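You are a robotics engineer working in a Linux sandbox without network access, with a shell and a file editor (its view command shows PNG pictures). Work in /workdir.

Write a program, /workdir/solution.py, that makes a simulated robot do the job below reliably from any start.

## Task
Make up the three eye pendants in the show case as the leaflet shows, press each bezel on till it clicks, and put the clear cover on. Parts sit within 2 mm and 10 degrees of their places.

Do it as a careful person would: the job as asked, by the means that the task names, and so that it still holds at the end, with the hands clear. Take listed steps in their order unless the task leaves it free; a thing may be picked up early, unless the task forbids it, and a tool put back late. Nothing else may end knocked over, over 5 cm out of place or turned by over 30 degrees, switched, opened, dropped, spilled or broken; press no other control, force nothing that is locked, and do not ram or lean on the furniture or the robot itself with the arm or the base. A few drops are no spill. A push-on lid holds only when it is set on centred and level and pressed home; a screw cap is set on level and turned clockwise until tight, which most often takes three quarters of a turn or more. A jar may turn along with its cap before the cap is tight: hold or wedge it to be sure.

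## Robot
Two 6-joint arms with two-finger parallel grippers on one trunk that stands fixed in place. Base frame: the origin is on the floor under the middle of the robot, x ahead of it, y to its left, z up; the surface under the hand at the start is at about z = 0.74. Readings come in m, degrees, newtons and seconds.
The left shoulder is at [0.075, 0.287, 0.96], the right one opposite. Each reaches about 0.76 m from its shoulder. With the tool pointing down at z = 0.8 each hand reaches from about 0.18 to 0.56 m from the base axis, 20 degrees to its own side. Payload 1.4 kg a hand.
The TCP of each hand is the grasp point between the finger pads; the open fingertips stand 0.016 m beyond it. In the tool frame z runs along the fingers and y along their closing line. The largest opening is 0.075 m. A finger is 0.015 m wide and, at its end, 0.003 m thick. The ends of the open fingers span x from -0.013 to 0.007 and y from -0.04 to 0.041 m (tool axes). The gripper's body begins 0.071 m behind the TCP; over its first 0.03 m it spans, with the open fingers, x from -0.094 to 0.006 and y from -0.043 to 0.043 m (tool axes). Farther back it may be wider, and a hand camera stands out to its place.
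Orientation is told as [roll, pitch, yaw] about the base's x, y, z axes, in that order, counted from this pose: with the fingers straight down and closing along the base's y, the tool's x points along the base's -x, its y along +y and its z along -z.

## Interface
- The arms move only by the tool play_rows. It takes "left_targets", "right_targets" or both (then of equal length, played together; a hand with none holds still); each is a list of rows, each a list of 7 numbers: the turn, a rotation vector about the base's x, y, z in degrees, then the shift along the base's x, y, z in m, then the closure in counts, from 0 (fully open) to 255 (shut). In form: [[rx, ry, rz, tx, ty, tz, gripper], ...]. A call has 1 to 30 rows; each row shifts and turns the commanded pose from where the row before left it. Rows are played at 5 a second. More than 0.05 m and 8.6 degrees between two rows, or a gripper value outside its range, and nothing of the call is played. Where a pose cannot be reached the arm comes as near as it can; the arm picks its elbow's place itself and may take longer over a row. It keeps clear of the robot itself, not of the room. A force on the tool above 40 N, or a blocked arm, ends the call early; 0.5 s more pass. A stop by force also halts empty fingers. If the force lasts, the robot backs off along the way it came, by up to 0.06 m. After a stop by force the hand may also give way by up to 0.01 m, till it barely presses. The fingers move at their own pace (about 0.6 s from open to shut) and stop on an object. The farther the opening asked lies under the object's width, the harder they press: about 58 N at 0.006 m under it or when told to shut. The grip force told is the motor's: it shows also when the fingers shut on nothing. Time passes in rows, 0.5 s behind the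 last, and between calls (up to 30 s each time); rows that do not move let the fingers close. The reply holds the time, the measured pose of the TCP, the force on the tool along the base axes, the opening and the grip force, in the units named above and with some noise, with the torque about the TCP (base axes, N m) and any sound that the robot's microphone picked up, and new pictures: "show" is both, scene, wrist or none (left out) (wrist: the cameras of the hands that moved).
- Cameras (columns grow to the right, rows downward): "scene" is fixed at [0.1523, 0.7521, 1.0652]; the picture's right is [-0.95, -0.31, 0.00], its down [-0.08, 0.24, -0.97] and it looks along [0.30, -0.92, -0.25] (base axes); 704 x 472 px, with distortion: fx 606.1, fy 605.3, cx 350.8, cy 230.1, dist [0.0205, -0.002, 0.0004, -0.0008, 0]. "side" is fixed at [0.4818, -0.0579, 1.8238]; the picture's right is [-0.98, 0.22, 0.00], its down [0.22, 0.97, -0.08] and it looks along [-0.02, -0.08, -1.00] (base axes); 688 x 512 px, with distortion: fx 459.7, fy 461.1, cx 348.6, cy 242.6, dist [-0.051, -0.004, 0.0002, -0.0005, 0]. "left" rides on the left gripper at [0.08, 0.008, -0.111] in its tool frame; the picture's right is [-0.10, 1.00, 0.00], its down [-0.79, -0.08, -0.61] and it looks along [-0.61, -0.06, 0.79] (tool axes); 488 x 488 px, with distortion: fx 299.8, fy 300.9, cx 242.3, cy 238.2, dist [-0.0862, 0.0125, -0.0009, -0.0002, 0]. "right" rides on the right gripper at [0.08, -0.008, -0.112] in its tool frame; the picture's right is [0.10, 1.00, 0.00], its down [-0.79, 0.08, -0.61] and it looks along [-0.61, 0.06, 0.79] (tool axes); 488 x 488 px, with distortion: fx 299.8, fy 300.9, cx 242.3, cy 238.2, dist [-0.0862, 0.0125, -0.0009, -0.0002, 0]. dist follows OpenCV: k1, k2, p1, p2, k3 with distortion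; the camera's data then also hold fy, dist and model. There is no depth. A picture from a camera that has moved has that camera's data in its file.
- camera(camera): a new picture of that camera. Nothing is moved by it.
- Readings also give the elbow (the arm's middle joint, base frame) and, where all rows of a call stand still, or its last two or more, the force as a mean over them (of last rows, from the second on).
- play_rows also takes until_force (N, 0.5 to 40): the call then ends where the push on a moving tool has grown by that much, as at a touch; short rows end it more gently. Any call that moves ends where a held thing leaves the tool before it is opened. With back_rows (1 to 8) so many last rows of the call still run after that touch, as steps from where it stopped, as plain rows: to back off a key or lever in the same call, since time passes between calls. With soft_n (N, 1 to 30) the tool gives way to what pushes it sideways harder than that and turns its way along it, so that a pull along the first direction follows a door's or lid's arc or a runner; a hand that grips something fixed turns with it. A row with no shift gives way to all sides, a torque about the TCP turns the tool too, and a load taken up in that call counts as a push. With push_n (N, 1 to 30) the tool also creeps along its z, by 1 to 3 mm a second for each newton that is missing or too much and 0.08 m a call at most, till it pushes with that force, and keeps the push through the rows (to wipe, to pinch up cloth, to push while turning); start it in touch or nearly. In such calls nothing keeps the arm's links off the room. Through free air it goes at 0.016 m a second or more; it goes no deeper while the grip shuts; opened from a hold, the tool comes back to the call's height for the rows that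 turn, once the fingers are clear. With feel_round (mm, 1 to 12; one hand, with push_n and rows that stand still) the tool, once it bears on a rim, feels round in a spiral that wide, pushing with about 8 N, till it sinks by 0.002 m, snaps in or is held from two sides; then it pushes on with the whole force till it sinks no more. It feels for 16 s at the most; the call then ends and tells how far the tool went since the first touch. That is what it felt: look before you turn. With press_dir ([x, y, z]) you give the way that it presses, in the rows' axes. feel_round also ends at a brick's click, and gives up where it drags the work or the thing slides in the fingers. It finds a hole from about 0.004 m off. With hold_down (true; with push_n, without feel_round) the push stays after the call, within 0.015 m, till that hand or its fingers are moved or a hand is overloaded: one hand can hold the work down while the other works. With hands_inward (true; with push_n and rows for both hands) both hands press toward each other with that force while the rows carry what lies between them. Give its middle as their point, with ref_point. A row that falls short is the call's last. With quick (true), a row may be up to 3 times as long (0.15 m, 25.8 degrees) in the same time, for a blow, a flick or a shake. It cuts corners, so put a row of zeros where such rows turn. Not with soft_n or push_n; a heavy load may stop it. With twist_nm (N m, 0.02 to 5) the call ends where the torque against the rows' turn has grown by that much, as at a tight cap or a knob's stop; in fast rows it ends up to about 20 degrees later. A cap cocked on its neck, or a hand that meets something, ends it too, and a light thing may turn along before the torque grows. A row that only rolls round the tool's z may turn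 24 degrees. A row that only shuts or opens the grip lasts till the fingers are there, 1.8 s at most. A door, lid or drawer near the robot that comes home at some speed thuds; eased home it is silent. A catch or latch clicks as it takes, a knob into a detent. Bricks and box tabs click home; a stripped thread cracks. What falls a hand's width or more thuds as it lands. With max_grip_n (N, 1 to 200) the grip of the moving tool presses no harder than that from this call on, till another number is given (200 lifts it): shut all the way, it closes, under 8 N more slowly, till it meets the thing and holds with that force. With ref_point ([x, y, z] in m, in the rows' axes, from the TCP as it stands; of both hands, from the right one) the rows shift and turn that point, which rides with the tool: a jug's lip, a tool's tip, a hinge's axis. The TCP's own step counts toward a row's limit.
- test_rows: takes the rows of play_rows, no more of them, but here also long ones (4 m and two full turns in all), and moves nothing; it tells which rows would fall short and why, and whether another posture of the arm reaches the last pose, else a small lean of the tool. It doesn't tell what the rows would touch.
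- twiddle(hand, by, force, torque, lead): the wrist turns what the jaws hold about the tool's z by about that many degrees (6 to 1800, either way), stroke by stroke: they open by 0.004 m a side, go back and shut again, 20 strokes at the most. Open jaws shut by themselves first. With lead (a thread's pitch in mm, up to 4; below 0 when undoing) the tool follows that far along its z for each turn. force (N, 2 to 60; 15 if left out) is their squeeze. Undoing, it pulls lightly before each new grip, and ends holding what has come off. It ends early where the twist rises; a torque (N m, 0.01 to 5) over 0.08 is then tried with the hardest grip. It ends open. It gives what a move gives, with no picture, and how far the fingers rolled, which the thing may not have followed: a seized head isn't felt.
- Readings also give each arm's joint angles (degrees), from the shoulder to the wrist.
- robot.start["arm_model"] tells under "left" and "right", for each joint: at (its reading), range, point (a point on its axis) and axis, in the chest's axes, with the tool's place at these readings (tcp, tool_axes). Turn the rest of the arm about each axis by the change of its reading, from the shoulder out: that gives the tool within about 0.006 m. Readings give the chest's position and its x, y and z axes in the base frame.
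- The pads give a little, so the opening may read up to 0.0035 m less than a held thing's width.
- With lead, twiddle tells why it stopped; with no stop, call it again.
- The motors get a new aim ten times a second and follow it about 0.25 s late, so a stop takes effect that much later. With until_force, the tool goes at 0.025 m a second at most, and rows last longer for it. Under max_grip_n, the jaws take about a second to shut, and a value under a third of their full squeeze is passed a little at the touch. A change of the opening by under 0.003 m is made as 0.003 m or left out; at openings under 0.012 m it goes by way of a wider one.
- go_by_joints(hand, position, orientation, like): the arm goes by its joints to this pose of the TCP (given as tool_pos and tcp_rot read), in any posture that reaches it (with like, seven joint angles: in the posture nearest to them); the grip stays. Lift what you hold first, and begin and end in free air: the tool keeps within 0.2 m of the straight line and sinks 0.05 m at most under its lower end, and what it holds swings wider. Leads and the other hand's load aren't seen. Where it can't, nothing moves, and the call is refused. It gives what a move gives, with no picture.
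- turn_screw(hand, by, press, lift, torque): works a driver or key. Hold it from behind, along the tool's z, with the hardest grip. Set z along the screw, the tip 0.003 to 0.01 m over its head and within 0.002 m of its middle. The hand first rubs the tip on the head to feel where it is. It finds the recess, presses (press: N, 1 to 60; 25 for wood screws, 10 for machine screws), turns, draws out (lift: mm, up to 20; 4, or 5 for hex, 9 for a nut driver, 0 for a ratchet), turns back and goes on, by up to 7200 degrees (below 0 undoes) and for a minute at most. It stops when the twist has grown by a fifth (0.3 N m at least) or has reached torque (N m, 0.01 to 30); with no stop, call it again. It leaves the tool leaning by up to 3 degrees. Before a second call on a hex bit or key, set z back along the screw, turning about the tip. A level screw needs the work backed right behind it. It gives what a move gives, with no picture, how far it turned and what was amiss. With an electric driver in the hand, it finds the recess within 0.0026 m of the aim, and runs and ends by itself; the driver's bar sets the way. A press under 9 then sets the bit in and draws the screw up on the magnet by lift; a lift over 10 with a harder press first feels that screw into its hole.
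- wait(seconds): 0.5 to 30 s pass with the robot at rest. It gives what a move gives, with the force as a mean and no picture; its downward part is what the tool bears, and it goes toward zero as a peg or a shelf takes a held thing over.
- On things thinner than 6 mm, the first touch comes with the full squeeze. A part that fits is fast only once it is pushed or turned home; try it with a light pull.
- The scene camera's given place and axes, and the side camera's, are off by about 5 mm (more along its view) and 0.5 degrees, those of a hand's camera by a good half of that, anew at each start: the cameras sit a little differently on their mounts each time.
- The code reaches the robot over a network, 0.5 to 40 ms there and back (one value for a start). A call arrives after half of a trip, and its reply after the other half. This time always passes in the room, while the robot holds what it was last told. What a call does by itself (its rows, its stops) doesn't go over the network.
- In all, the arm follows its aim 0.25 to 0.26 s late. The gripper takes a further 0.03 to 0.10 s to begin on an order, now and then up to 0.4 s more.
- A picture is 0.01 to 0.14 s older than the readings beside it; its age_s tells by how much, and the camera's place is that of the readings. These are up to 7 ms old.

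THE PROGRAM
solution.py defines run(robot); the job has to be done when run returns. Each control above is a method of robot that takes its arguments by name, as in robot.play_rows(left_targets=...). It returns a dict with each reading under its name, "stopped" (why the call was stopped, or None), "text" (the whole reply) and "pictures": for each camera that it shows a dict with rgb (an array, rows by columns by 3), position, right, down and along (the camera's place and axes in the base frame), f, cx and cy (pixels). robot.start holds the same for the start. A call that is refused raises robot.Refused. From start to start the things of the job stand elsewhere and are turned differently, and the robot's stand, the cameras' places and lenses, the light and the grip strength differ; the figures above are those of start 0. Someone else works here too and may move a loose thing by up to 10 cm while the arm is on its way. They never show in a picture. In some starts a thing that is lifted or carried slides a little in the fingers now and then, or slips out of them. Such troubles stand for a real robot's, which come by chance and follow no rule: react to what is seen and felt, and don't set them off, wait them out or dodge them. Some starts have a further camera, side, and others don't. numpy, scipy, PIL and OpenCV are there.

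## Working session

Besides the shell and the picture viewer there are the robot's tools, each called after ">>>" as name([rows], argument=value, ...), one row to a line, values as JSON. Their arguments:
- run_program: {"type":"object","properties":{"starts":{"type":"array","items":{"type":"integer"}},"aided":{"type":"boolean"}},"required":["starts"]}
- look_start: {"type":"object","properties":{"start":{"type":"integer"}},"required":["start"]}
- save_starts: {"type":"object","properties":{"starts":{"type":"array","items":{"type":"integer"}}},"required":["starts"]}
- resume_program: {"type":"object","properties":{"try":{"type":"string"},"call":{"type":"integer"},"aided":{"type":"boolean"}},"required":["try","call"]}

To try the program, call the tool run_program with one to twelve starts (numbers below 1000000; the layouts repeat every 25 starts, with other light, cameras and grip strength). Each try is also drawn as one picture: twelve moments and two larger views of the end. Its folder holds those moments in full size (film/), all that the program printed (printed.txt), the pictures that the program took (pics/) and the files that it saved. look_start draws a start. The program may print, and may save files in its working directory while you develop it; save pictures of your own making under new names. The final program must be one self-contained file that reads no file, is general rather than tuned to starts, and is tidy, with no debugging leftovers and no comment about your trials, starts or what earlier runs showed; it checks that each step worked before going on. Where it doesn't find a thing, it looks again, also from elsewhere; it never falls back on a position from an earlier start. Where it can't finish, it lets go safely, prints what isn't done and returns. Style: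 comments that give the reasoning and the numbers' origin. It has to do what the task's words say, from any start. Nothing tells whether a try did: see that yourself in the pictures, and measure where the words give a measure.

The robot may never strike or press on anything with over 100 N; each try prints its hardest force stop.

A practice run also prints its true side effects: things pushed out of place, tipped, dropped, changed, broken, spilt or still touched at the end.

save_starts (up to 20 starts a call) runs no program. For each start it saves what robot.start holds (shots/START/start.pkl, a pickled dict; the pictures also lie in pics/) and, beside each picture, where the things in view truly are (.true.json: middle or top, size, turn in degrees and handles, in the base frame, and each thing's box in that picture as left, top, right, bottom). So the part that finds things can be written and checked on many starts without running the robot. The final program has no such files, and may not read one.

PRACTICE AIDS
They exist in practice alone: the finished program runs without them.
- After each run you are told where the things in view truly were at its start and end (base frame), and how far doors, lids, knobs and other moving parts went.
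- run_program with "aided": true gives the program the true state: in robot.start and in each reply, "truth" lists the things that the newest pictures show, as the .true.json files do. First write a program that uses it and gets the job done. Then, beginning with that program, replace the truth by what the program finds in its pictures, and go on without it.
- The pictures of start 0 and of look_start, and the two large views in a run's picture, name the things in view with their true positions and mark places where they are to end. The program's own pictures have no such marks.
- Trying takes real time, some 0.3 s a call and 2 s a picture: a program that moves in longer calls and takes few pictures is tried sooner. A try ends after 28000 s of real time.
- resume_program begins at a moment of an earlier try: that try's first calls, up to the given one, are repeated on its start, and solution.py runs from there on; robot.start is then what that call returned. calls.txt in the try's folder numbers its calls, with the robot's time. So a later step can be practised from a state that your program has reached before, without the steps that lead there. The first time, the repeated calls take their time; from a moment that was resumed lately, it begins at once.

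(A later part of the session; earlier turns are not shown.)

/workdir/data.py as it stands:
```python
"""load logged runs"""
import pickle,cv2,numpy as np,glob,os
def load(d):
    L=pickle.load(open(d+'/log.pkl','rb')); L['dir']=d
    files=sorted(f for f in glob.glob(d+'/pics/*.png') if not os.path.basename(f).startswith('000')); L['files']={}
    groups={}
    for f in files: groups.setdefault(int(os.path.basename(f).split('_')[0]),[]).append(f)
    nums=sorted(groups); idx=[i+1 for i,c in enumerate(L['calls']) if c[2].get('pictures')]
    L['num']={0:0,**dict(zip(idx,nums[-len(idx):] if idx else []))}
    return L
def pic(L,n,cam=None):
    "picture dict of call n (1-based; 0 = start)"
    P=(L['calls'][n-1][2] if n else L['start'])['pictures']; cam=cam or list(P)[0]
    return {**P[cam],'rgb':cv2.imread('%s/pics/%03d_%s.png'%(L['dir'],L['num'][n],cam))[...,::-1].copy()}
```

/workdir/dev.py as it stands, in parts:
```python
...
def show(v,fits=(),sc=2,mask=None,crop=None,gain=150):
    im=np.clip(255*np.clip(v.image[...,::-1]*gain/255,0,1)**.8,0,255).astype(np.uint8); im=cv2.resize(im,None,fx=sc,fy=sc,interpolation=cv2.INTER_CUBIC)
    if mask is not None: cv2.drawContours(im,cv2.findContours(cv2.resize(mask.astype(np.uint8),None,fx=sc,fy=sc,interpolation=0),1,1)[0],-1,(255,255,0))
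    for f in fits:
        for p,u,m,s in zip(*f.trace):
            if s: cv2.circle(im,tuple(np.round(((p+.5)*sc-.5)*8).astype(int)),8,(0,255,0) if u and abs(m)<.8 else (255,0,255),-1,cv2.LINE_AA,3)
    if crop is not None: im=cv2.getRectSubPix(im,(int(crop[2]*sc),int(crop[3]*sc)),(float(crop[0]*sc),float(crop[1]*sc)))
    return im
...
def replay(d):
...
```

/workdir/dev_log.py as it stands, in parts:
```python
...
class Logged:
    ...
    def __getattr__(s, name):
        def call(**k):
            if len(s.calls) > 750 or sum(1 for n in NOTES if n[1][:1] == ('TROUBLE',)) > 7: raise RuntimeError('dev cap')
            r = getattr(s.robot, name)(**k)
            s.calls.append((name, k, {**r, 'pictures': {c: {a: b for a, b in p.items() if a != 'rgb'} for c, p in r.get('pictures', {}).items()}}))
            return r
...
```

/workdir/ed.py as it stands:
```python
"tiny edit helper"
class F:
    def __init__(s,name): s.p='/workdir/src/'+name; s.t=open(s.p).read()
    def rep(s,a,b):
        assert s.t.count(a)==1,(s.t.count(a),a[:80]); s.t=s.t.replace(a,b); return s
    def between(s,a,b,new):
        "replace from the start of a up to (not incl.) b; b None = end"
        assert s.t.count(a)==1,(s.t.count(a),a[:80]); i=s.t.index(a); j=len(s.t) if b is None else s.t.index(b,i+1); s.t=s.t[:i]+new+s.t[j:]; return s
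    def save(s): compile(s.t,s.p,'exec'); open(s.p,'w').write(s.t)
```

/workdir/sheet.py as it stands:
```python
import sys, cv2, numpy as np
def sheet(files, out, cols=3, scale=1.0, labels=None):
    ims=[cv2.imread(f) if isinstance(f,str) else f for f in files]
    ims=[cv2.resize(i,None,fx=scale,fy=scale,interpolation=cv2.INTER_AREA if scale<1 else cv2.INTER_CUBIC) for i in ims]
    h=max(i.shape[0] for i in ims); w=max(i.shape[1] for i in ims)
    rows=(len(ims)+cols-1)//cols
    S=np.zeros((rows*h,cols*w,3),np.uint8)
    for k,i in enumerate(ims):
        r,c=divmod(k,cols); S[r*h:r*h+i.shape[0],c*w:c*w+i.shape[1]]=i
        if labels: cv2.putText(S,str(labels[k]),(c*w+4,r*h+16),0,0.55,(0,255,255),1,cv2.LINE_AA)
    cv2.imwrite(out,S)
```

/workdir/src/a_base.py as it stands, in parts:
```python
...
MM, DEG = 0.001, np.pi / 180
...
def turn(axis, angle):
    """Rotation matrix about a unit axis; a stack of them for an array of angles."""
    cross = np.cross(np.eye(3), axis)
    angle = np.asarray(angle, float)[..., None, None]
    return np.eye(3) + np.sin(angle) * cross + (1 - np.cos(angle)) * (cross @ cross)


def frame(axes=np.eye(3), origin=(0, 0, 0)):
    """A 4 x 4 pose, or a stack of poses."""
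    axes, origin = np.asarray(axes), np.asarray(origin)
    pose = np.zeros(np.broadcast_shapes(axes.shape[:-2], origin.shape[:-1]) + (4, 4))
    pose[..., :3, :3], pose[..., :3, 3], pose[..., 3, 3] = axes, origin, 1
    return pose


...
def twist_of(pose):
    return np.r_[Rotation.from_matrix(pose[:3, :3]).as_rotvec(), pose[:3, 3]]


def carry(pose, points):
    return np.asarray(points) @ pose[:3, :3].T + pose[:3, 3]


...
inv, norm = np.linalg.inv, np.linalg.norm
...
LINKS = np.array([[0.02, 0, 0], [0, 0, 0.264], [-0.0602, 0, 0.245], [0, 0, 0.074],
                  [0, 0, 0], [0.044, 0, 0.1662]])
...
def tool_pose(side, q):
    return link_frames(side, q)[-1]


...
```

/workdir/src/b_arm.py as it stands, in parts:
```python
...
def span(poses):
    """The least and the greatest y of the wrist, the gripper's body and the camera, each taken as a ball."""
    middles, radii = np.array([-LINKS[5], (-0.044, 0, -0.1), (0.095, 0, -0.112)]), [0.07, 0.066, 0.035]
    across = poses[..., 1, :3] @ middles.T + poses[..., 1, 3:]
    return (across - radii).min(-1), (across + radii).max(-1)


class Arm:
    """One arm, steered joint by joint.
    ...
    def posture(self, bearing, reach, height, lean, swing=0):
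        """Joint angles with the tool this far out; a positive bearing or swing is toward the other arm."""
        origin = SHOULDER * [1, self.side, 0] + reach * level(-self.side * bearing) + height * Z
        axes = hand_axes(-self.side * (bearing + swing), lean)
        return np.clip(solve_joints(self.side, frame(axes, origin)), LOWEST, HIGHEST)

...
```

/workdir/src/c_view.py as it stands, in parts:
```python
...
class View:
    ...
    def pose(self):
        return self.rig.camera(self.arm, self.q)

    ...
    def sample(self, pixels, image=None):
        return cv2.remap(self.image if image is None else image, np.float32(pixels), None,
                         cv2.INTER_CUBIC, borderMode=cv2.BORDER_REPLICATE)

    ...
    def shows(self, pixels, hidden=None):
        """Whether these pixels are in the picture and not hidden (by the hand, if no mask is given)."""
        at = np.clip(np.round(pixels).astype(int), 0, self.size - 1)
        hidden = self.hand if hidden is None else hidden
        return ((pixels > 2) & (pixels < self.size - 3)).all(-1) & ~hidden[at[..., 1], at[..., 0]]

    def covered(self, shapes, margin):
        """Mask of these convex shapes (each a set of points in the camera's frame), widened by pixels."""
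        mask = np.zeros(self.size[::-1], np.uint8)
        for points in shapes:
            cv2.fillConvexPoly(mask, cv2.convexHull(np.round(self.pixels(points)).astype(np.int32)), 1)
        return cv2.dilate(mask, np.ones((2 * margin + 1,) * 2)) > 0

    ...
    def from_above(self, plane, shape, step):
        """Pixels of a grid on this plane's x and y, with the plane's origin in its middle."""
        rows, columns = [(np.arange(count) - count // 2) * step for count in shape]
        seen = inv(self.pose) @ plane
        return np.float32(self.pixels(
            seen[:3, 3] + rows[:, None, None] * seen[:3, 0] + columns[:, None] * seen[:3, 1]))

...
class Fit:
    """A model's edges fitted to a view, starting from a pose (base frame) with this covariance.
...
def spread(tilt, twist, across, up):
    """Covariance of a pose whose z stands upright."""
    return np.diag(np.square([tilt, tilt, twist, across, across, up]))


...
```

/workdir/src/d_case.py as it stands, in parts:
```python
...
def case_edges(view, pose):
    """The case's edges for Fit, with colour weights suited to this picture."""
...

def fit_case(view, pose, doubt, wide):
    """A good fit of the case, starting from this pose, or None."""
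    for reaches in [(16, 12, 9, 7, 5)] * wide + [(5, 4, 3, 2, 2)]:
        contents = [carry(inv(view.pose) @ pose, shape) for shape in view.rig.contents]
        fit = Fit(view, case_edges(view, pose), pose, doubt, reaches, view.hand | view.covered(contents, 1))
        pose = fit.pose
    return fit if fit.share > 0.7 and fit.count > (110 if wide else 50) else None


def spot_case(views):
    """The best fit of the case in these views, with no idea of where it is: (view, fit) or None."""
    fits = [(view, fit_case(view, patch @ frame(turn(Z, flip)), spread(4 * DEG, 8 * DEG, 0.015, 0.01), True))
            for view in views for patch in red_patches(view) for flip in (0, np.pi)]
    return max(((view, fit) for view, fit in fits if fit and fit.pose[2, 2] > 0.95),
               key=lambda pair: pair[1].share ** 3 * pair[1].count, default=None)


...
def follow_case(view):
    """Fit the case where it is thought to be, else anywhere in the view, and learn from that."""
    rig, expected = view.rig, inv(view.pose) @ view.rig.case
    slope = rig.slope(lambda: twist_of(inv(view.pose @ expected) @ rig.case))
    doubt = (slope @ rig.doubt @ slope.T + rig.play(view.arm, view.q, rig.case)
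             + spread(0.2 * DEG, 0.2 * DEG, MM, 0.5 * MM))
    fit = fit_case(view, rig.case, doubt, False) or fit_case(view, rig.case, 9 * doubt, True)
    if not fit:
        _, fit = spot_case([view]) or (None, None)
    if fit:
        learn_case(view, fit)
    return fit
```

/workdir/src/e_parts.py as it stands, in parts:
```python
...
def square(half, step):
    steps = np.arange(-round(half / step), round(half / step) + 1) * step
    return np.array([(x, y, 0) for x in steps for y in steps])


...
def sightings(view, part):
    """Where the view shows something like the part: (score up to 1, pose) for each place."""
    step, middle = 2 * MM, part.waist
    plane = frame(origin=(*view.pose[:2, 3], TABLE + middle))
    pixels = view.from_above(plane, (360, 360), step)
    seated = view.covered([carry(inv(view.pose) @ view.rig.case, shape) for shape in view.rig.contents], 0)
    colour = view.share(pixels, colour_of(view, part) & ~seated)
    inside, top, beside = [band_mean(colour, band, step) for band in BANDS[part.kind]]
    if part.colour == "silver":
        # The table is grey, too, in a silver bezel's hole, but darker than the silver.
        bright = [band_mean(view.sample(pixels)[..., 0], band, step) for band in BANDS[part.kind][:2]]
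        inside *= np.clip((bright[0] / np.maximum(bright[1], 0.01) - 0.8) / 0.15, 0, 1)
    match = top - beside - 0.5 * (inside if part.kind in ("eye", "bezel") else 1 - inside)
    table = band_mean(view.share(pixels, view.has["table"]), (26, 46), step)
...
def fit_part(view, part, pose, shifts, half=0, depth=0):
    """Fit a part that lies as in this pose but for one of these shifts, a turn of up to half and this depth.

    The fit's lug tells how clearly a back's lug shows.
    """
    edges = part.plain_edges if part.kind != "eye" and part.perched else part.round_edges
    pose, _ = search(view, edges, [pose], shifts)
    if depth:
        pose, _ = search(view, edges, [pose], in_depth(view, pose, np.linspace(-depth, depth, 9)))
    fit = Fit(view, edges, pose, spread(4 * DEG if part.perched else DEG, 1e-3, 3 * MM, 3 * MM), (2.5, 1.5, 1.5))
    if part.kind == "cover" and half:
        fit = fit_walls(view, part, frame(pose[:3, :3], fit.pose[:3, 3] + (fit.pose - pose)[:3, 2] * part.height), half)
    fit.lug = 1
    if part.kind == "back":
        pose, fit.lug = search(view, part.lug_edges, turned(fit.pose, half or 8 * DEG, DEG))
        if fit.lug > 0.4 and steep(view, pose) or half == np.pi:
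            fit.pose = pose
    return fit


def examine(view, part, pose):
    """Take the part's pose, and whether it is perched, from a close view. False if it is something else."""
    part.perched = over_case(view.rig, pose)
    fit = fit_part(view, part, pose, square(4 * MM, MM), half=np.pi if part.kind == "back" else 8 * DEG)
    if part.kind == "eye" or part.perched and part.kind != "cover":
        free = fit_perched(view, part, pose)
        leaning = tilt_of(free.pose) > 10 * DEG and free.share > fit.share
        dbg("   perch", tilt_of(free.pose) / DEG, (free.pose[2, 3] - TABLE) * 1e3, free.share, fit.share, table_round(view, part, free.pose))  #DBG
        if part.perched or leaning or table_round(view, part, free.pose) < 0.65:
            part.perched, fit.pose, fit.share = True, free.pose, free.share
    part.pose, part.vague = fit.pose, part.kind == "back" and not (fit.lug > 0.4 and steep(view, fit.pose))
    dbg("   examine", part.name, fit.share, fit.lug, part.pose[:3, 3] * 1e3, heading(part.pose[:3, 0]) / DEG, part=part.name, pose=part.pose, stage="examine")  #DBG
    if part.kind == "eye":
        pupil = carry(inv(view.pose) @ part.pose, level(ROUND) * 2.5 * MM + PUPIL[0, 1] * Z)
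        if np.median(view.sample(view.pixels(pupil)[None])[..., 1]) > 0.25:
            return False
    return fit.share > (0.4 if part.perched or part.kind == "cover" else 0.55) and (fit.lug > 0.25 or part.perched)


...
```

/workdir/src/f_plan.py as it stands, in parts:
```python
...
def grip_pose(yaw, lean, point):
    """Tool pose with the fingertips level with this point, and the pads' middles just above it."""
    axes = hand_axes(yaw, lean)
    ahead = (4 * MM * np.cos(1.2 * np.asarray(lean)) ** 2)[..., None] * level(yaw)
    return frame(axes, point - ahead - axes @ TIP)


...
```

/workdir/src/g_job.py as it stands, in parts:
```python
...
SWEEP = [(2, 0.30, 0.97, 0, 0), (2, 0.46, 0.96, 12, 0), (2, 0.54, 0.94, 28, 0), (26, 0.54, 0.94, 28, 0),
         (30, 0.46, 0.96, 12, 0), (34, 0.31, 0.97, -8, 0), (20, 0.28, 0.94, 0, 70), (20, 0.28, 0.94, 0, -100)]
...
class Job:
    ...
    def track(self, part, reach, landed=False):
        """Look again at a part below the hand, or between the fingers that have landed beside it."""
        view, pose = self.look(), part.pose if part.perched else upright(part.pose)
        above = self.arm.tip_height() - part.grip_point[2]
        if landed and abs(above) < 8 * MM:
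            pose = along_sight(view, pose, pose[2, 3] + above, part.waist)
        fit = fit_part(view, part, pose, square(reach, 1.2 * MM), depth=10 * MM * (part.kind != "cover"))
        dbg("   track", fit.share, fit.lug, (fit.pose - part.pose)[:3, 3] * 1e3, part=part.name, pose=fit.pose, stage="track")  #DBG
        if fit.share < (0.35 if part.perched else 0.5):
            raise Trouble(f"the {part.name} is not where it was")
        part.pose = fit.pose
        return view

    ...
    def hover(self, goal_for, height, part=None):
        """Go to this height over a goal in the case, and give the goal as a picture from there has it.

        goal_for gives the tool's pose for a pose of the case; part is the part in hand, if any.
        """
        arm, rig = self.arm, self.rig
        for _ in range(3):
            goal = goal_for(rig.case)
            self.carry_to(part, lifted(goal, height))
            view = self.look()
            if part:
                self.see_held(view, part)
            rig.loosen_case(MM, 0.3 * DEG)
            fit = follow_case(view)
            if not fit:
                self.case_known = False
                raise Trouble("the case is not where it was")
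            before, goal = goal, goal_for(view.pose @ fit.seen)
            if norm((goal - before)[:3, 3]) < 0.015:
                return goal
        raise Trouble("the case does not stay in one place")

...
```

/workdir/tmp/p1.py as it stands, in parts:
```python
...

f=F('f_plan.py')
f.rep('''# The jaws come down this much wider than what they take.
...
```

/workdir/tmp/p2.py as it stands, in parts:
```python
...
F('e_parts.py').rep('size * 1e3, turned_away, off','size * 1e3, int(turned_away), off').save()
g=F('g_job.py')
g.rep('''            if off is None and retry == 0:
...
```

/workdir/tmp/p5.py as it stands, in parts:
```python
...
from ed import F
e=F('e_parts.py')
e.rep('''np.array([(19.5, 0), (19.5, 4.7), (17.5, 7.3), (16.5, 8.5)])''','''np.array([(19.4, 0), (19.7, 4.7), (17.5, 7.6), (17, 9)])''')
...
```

View /workdir/tmp/s.png

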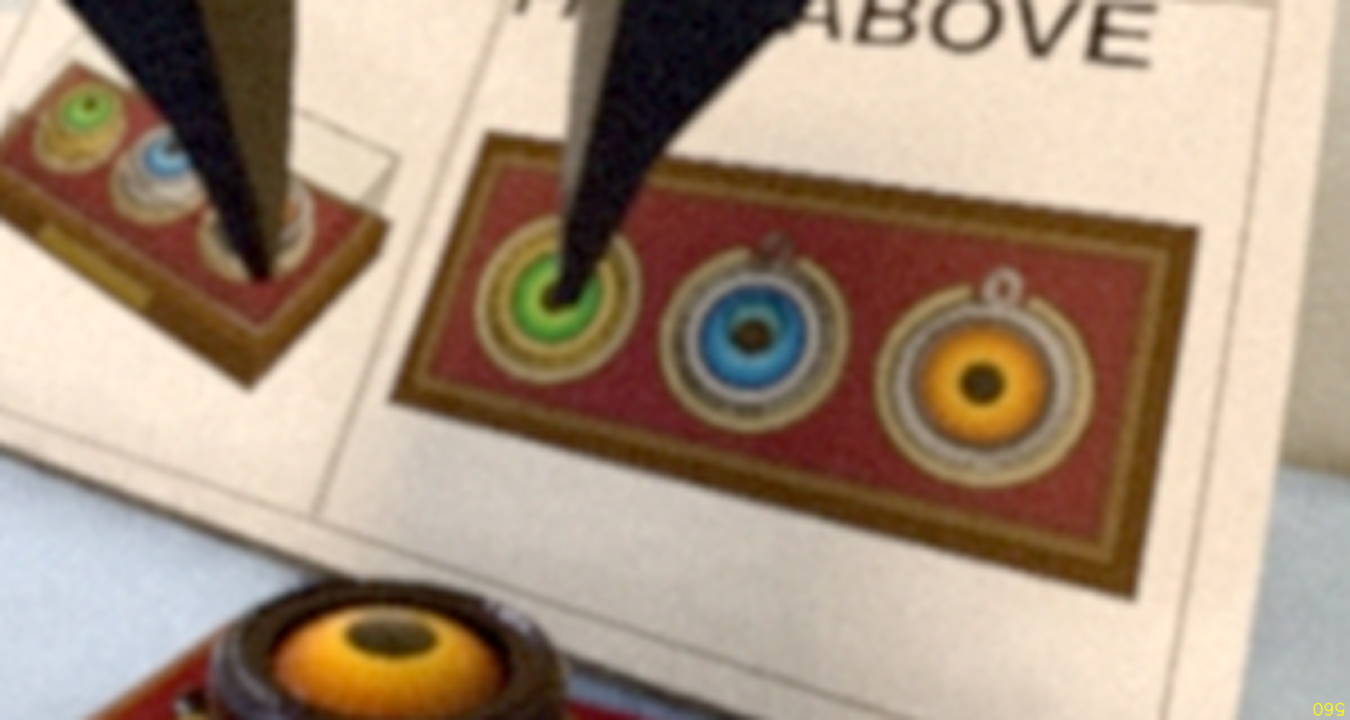

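```bash
cd /workdir && cat > t61.py <<'E'
"rectified leaflets from hand pictures"
from dev import *
ims=[];lab=[]
for d in sys.argv[1:]:
    L,rig,views=replay(d); t=[t for c in L['calls'] for t in c[2].get('truth',[]) if t['name']=='leaflet'][0]
    R=turn(Z,t['yaw']*DEG); c=np.array(t['centre']); up=R@np.array([0,.155,.265]); up/=norm(up); right=R@X
    plane=frame(np.array([-up,right,np.cross(-up,right)]).T,c); acc=0; W=0; best=[]
    for v in views:
        if v.n<50: continue
        px=v.from_above(plane,(32,44),.01); sh=v.shows(px).mean()
        dist=norm(v.pose[:3,3]-c); best.append((sh**2/dist,v.n,v,v.from_above(plane,(460,620),.0007)))
        best=sorted(best,key=lambda b:-b[0])[:1]
    _,n,v,px=best[0]; im=v.sample(px)[...,::-1]; ims.append(np.uint8(255*np.clip(im/np.percentile(im,97),0,1)**.9)); lab.append(d[-8:]+':%d'%n)
sheet(ims,'tmp/s.png',2,1.4,lab)
E
python t61.py runs/024_start114 runs/024_start102 runs/024_start113 runs/024_start103
```

```text
(no output)
```

View /workdir/tmp/s.png

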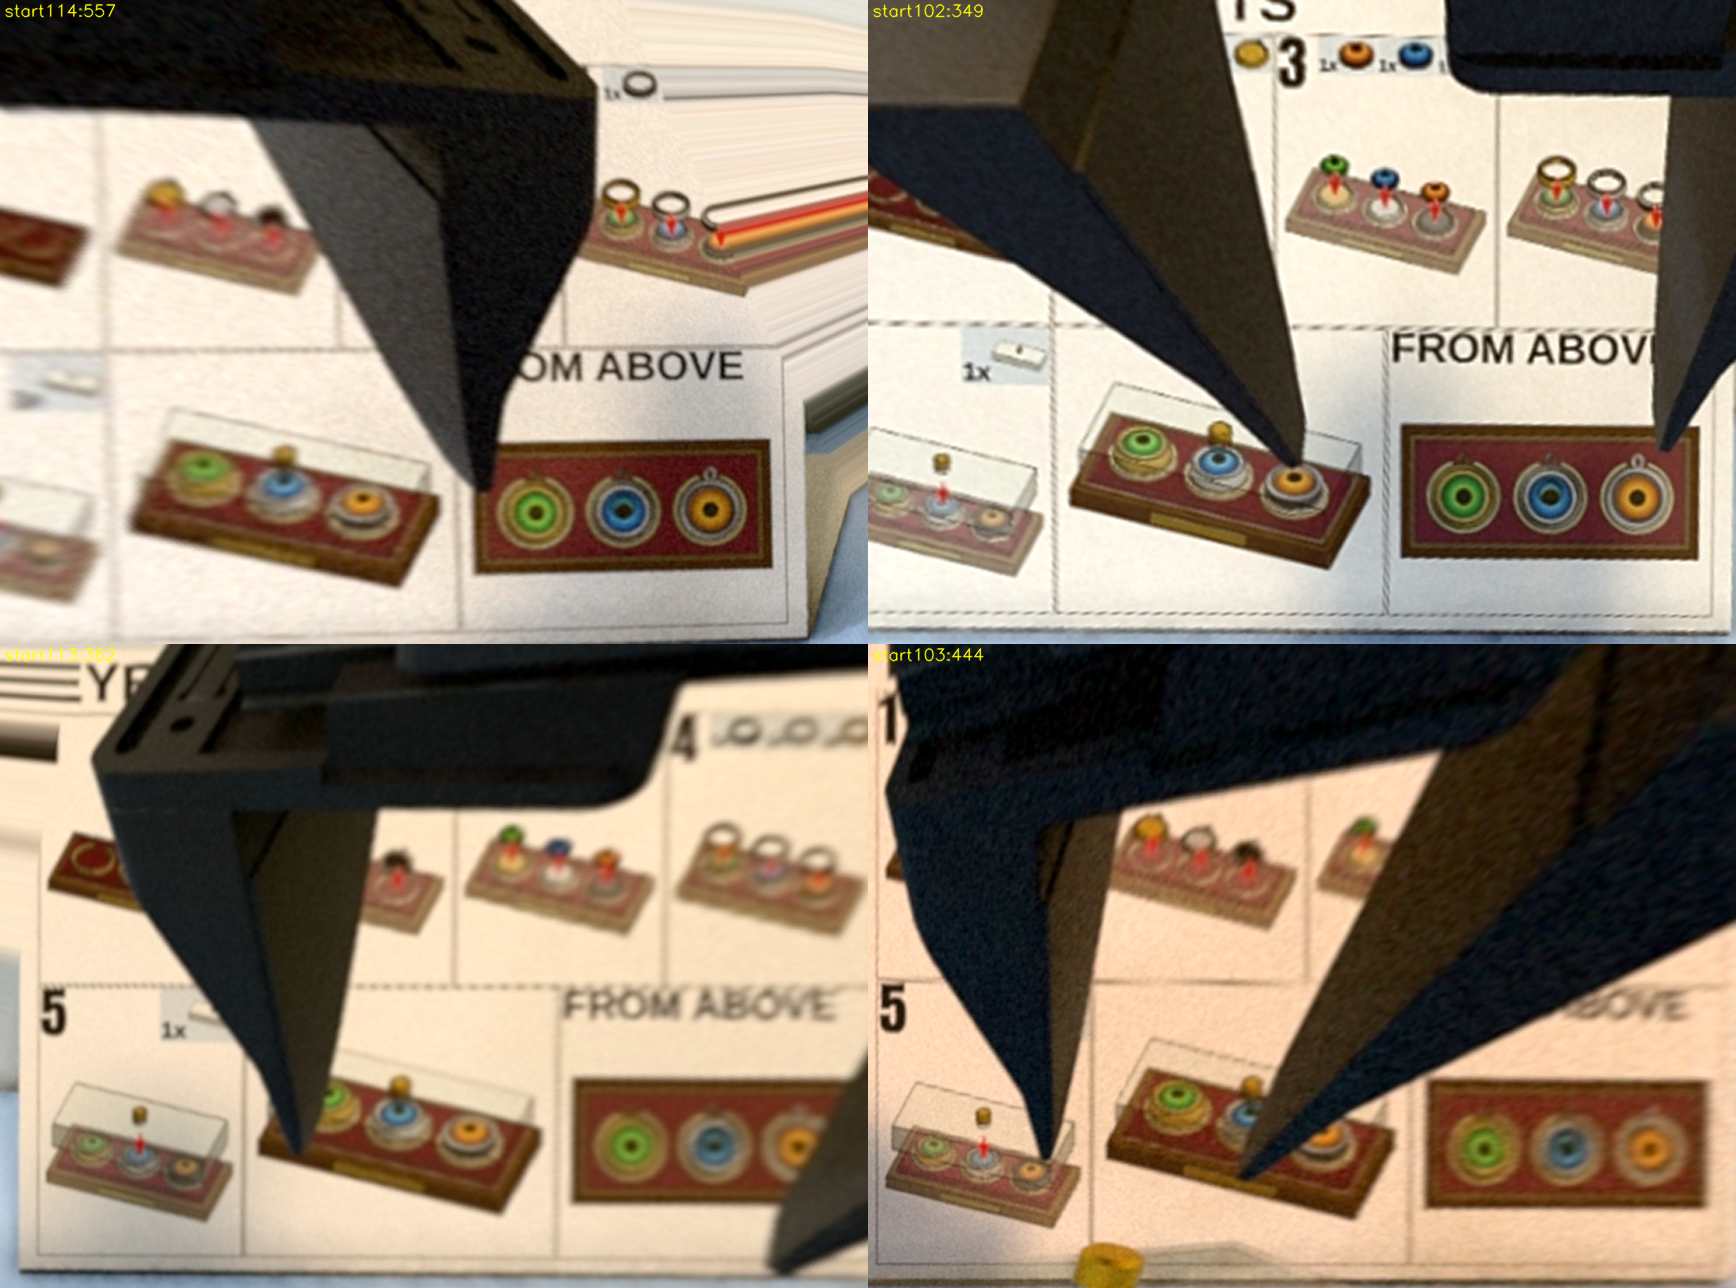

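```bash
cd /workdir && cat > t62.py <<'E'
"case fits in all hover pictures: share, count"
from dev import *
rows=[]
for d in sys.argv[1:]:
    L,rig,views=replay(d); C={n:k['contents'] for n,a,k in L['notes'] if 'contents' in k}
    cs={n:a for n,a,k in L['notes'] if a[:1]==('   case',)}
    rows+=[(a[2],a[1],d[-3:],n) for n,a in cs.items()]
    bad=[n for n,a,k in L['notes'] if a[:1]==('TROUBLE',) and 'case is not' in a[1]]
    if not bad: continue
    for v in views:
        if v.n in bad:
            rig.contents=C[v.n]; contents=[carry(inv(v.pose)@rig.case,s) for s in rig.contents]
            f=Fit(v,case_edges(v,rig.case),rig.case,spread(.3*DEG,.3*DEG,2*MM,MM),(5,4,3,2,2),v.hand|v.covered(contents,1))
            print(d,v.n,f.share,f.count,twist_of(inv(rig.case)@f.pose)*np.repeat([1/DEG,1e3],3)); cv2.imwrite('tmp/s.png',show(v,[f],sc=3)[:600])
print([(int(c),round(float(s),2),d,n) for c,s,d,n in sorted(rows)[:12]]); print([(int(c),round(float(s),2),d,n) for c,s,d,n in sorted(rows,key=lambda r:r[1])[:12]])
E
python t62.py runs/024_*
```

```text
runs/024_start114 560 0.8125 48 [ 0.14  0.05 -0.11 -0.53 -1.34  0.3 ]
[(55, 0.87, '105', 418), (61, 0.85, '106', 405), (65, 0.77, '106', 400), (69, 0.9, '106', 402), (73, 0.84, '114', 543), (73, 0.92, '108', 403), (78, 0.92, '106', 393), (82, 0.95, '113', 447), (85, 0.95, '114', 555), (86, 0.81, '114', 435), (87, 0.85, '104', 385), (87, 0.85, '105', 431)]
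[(183, 0.72, '104', 331), (145, 0.72, '105', 336), (124, 0.72, '103', 291), (126, 0.72, '114', 333), (149, 0.73, '105', 206), (91, 0.74, '104', 589), (156, 0.74, '104', 371), (145, 0.74, '104', 452), (155, 0.74, '103', 332), (160, 0.74, '104', 276), (148, 0.75, '105', 468), (148, 0.75, '114', 311)]
```

```bash
cd /workdir && python - <<'E'
from ed import F
f=F('d_case.py')
f.rep('''def fit_case(view, pose, doubt, wide):
    """A good fit of the case, starting from this pose, or None."""''','''def fit_case(view, pose, doubt, wide, least=0.7):
    """A fit of the case with at least this share of its edges found, starting from this pose, or None."""''')
f.rep("fit.share > 0.7 and fit.count > (110 if wide else 50)","fit.share > least and fit.count > (110 if wide else 35)")
f.rep('''        _, fit = spot_case([view]) or (None, None)
''','''        _, fit = spot_case([view]) or (view, fit_case(view, rig.case, doubt, False, 0.6))
''')
f.save()
F('f_plan.py').rep("ahead = (4 * MM * np.cos(1.2 * np.asarray(lean)) ** 2)[..., None]","ahead = 4.3 * MM * np.maximum(np.cos(2 * np.asarray(lean)), 0)[..., None]").save()
F('e_parts.py').rep('''square(4 * MM, MM), half=np.pi if part.kind == "back" else 8 * DEG)''','''square(4 * MM, MM), np.pi if part.kind == "back" else 8 * DEG, 8 * MM)''').rep("    if depth:\n",'    if depth and part.kind != "cover":      # a knob is too small for that\n').save()
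F('g_job.py').rep('depth=10 * MM * (part.kind != "cover"))','depth=10 * MM)').save()
E
sed -i 's/len(s.calls) > 750/len(s.calls) > 1200/; s/) > 7: raise/) > 15: raise/' dev_log.py; python build.py && timeout 300 python mock.py 0 2>&1 | tail -3; python - <<'E'
from dev import *
class A: pass
for side in(1,-1):
    a=Arm.__new__(Arm); a.side=side
    for tb in(0,14):
      for b,r,h,l,s in SWEEP[-2:]:
        q=a.posture((b+tb)*DEG,r,h,l*DEG,s*DEG); T=tool_pose(side,q); print(side,(q/DEG).round(),'cam',carry(T,[.09,0,-.111]),'wrist',carry(T,-LINKS[5]),np.round(span(T),2))
E
```

```text
RuntimeError: dev cap

calls 661 rows 6883
1 [-28.   6. 107.  67.   0.  62.] cam [0.32 0.29 1.05] wrist [0.32 0.16 1.11] [0.09 0.33]
1 [-11.   2. 112.  66.  -0. -91.] cam [0.31 0.12 1.05] wrist [0.33 0.25 1.11] [0.08 0.32]
1 [-42.   6. 107.  67.   0.  62.] cam [0.31 0.23 1.05] wrist [0.28 0.1  1.11] [0.03 0.27]
1 [-25.   2. 112.  66.  -0. -91.] cam [0.26 0.06 1.05] wrist [0.31 0.18 1.11] [0.02 0.25]
-1 [ 28.   6. 107.  67.  -0. -62.] cam [ 0.32 -0.29  1.05] wrist [ 0.32 -0.16  1.11] [-0.33 -0.09]
-1 [ 11.   2. 112.  66.   0.  91.] cam [ 0.31 -0.12  1.05] wrist [ 0.33 -0.25  1.11] [-0.32 -0.08]
-1 [ 42.   6. 107.  67.  -0. -62.] cam [ 0.31 -0.23  1.05] wrist [ 0.28 -0.1   1.11] [-0.27 -0.03]
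-1 [ 25.   2. 112.  66.   0.  91.] cam [ 0.26 -0.06  1.05] wrist [ 0.31 -0.18  1.11] [-0.25 -0.02]
```

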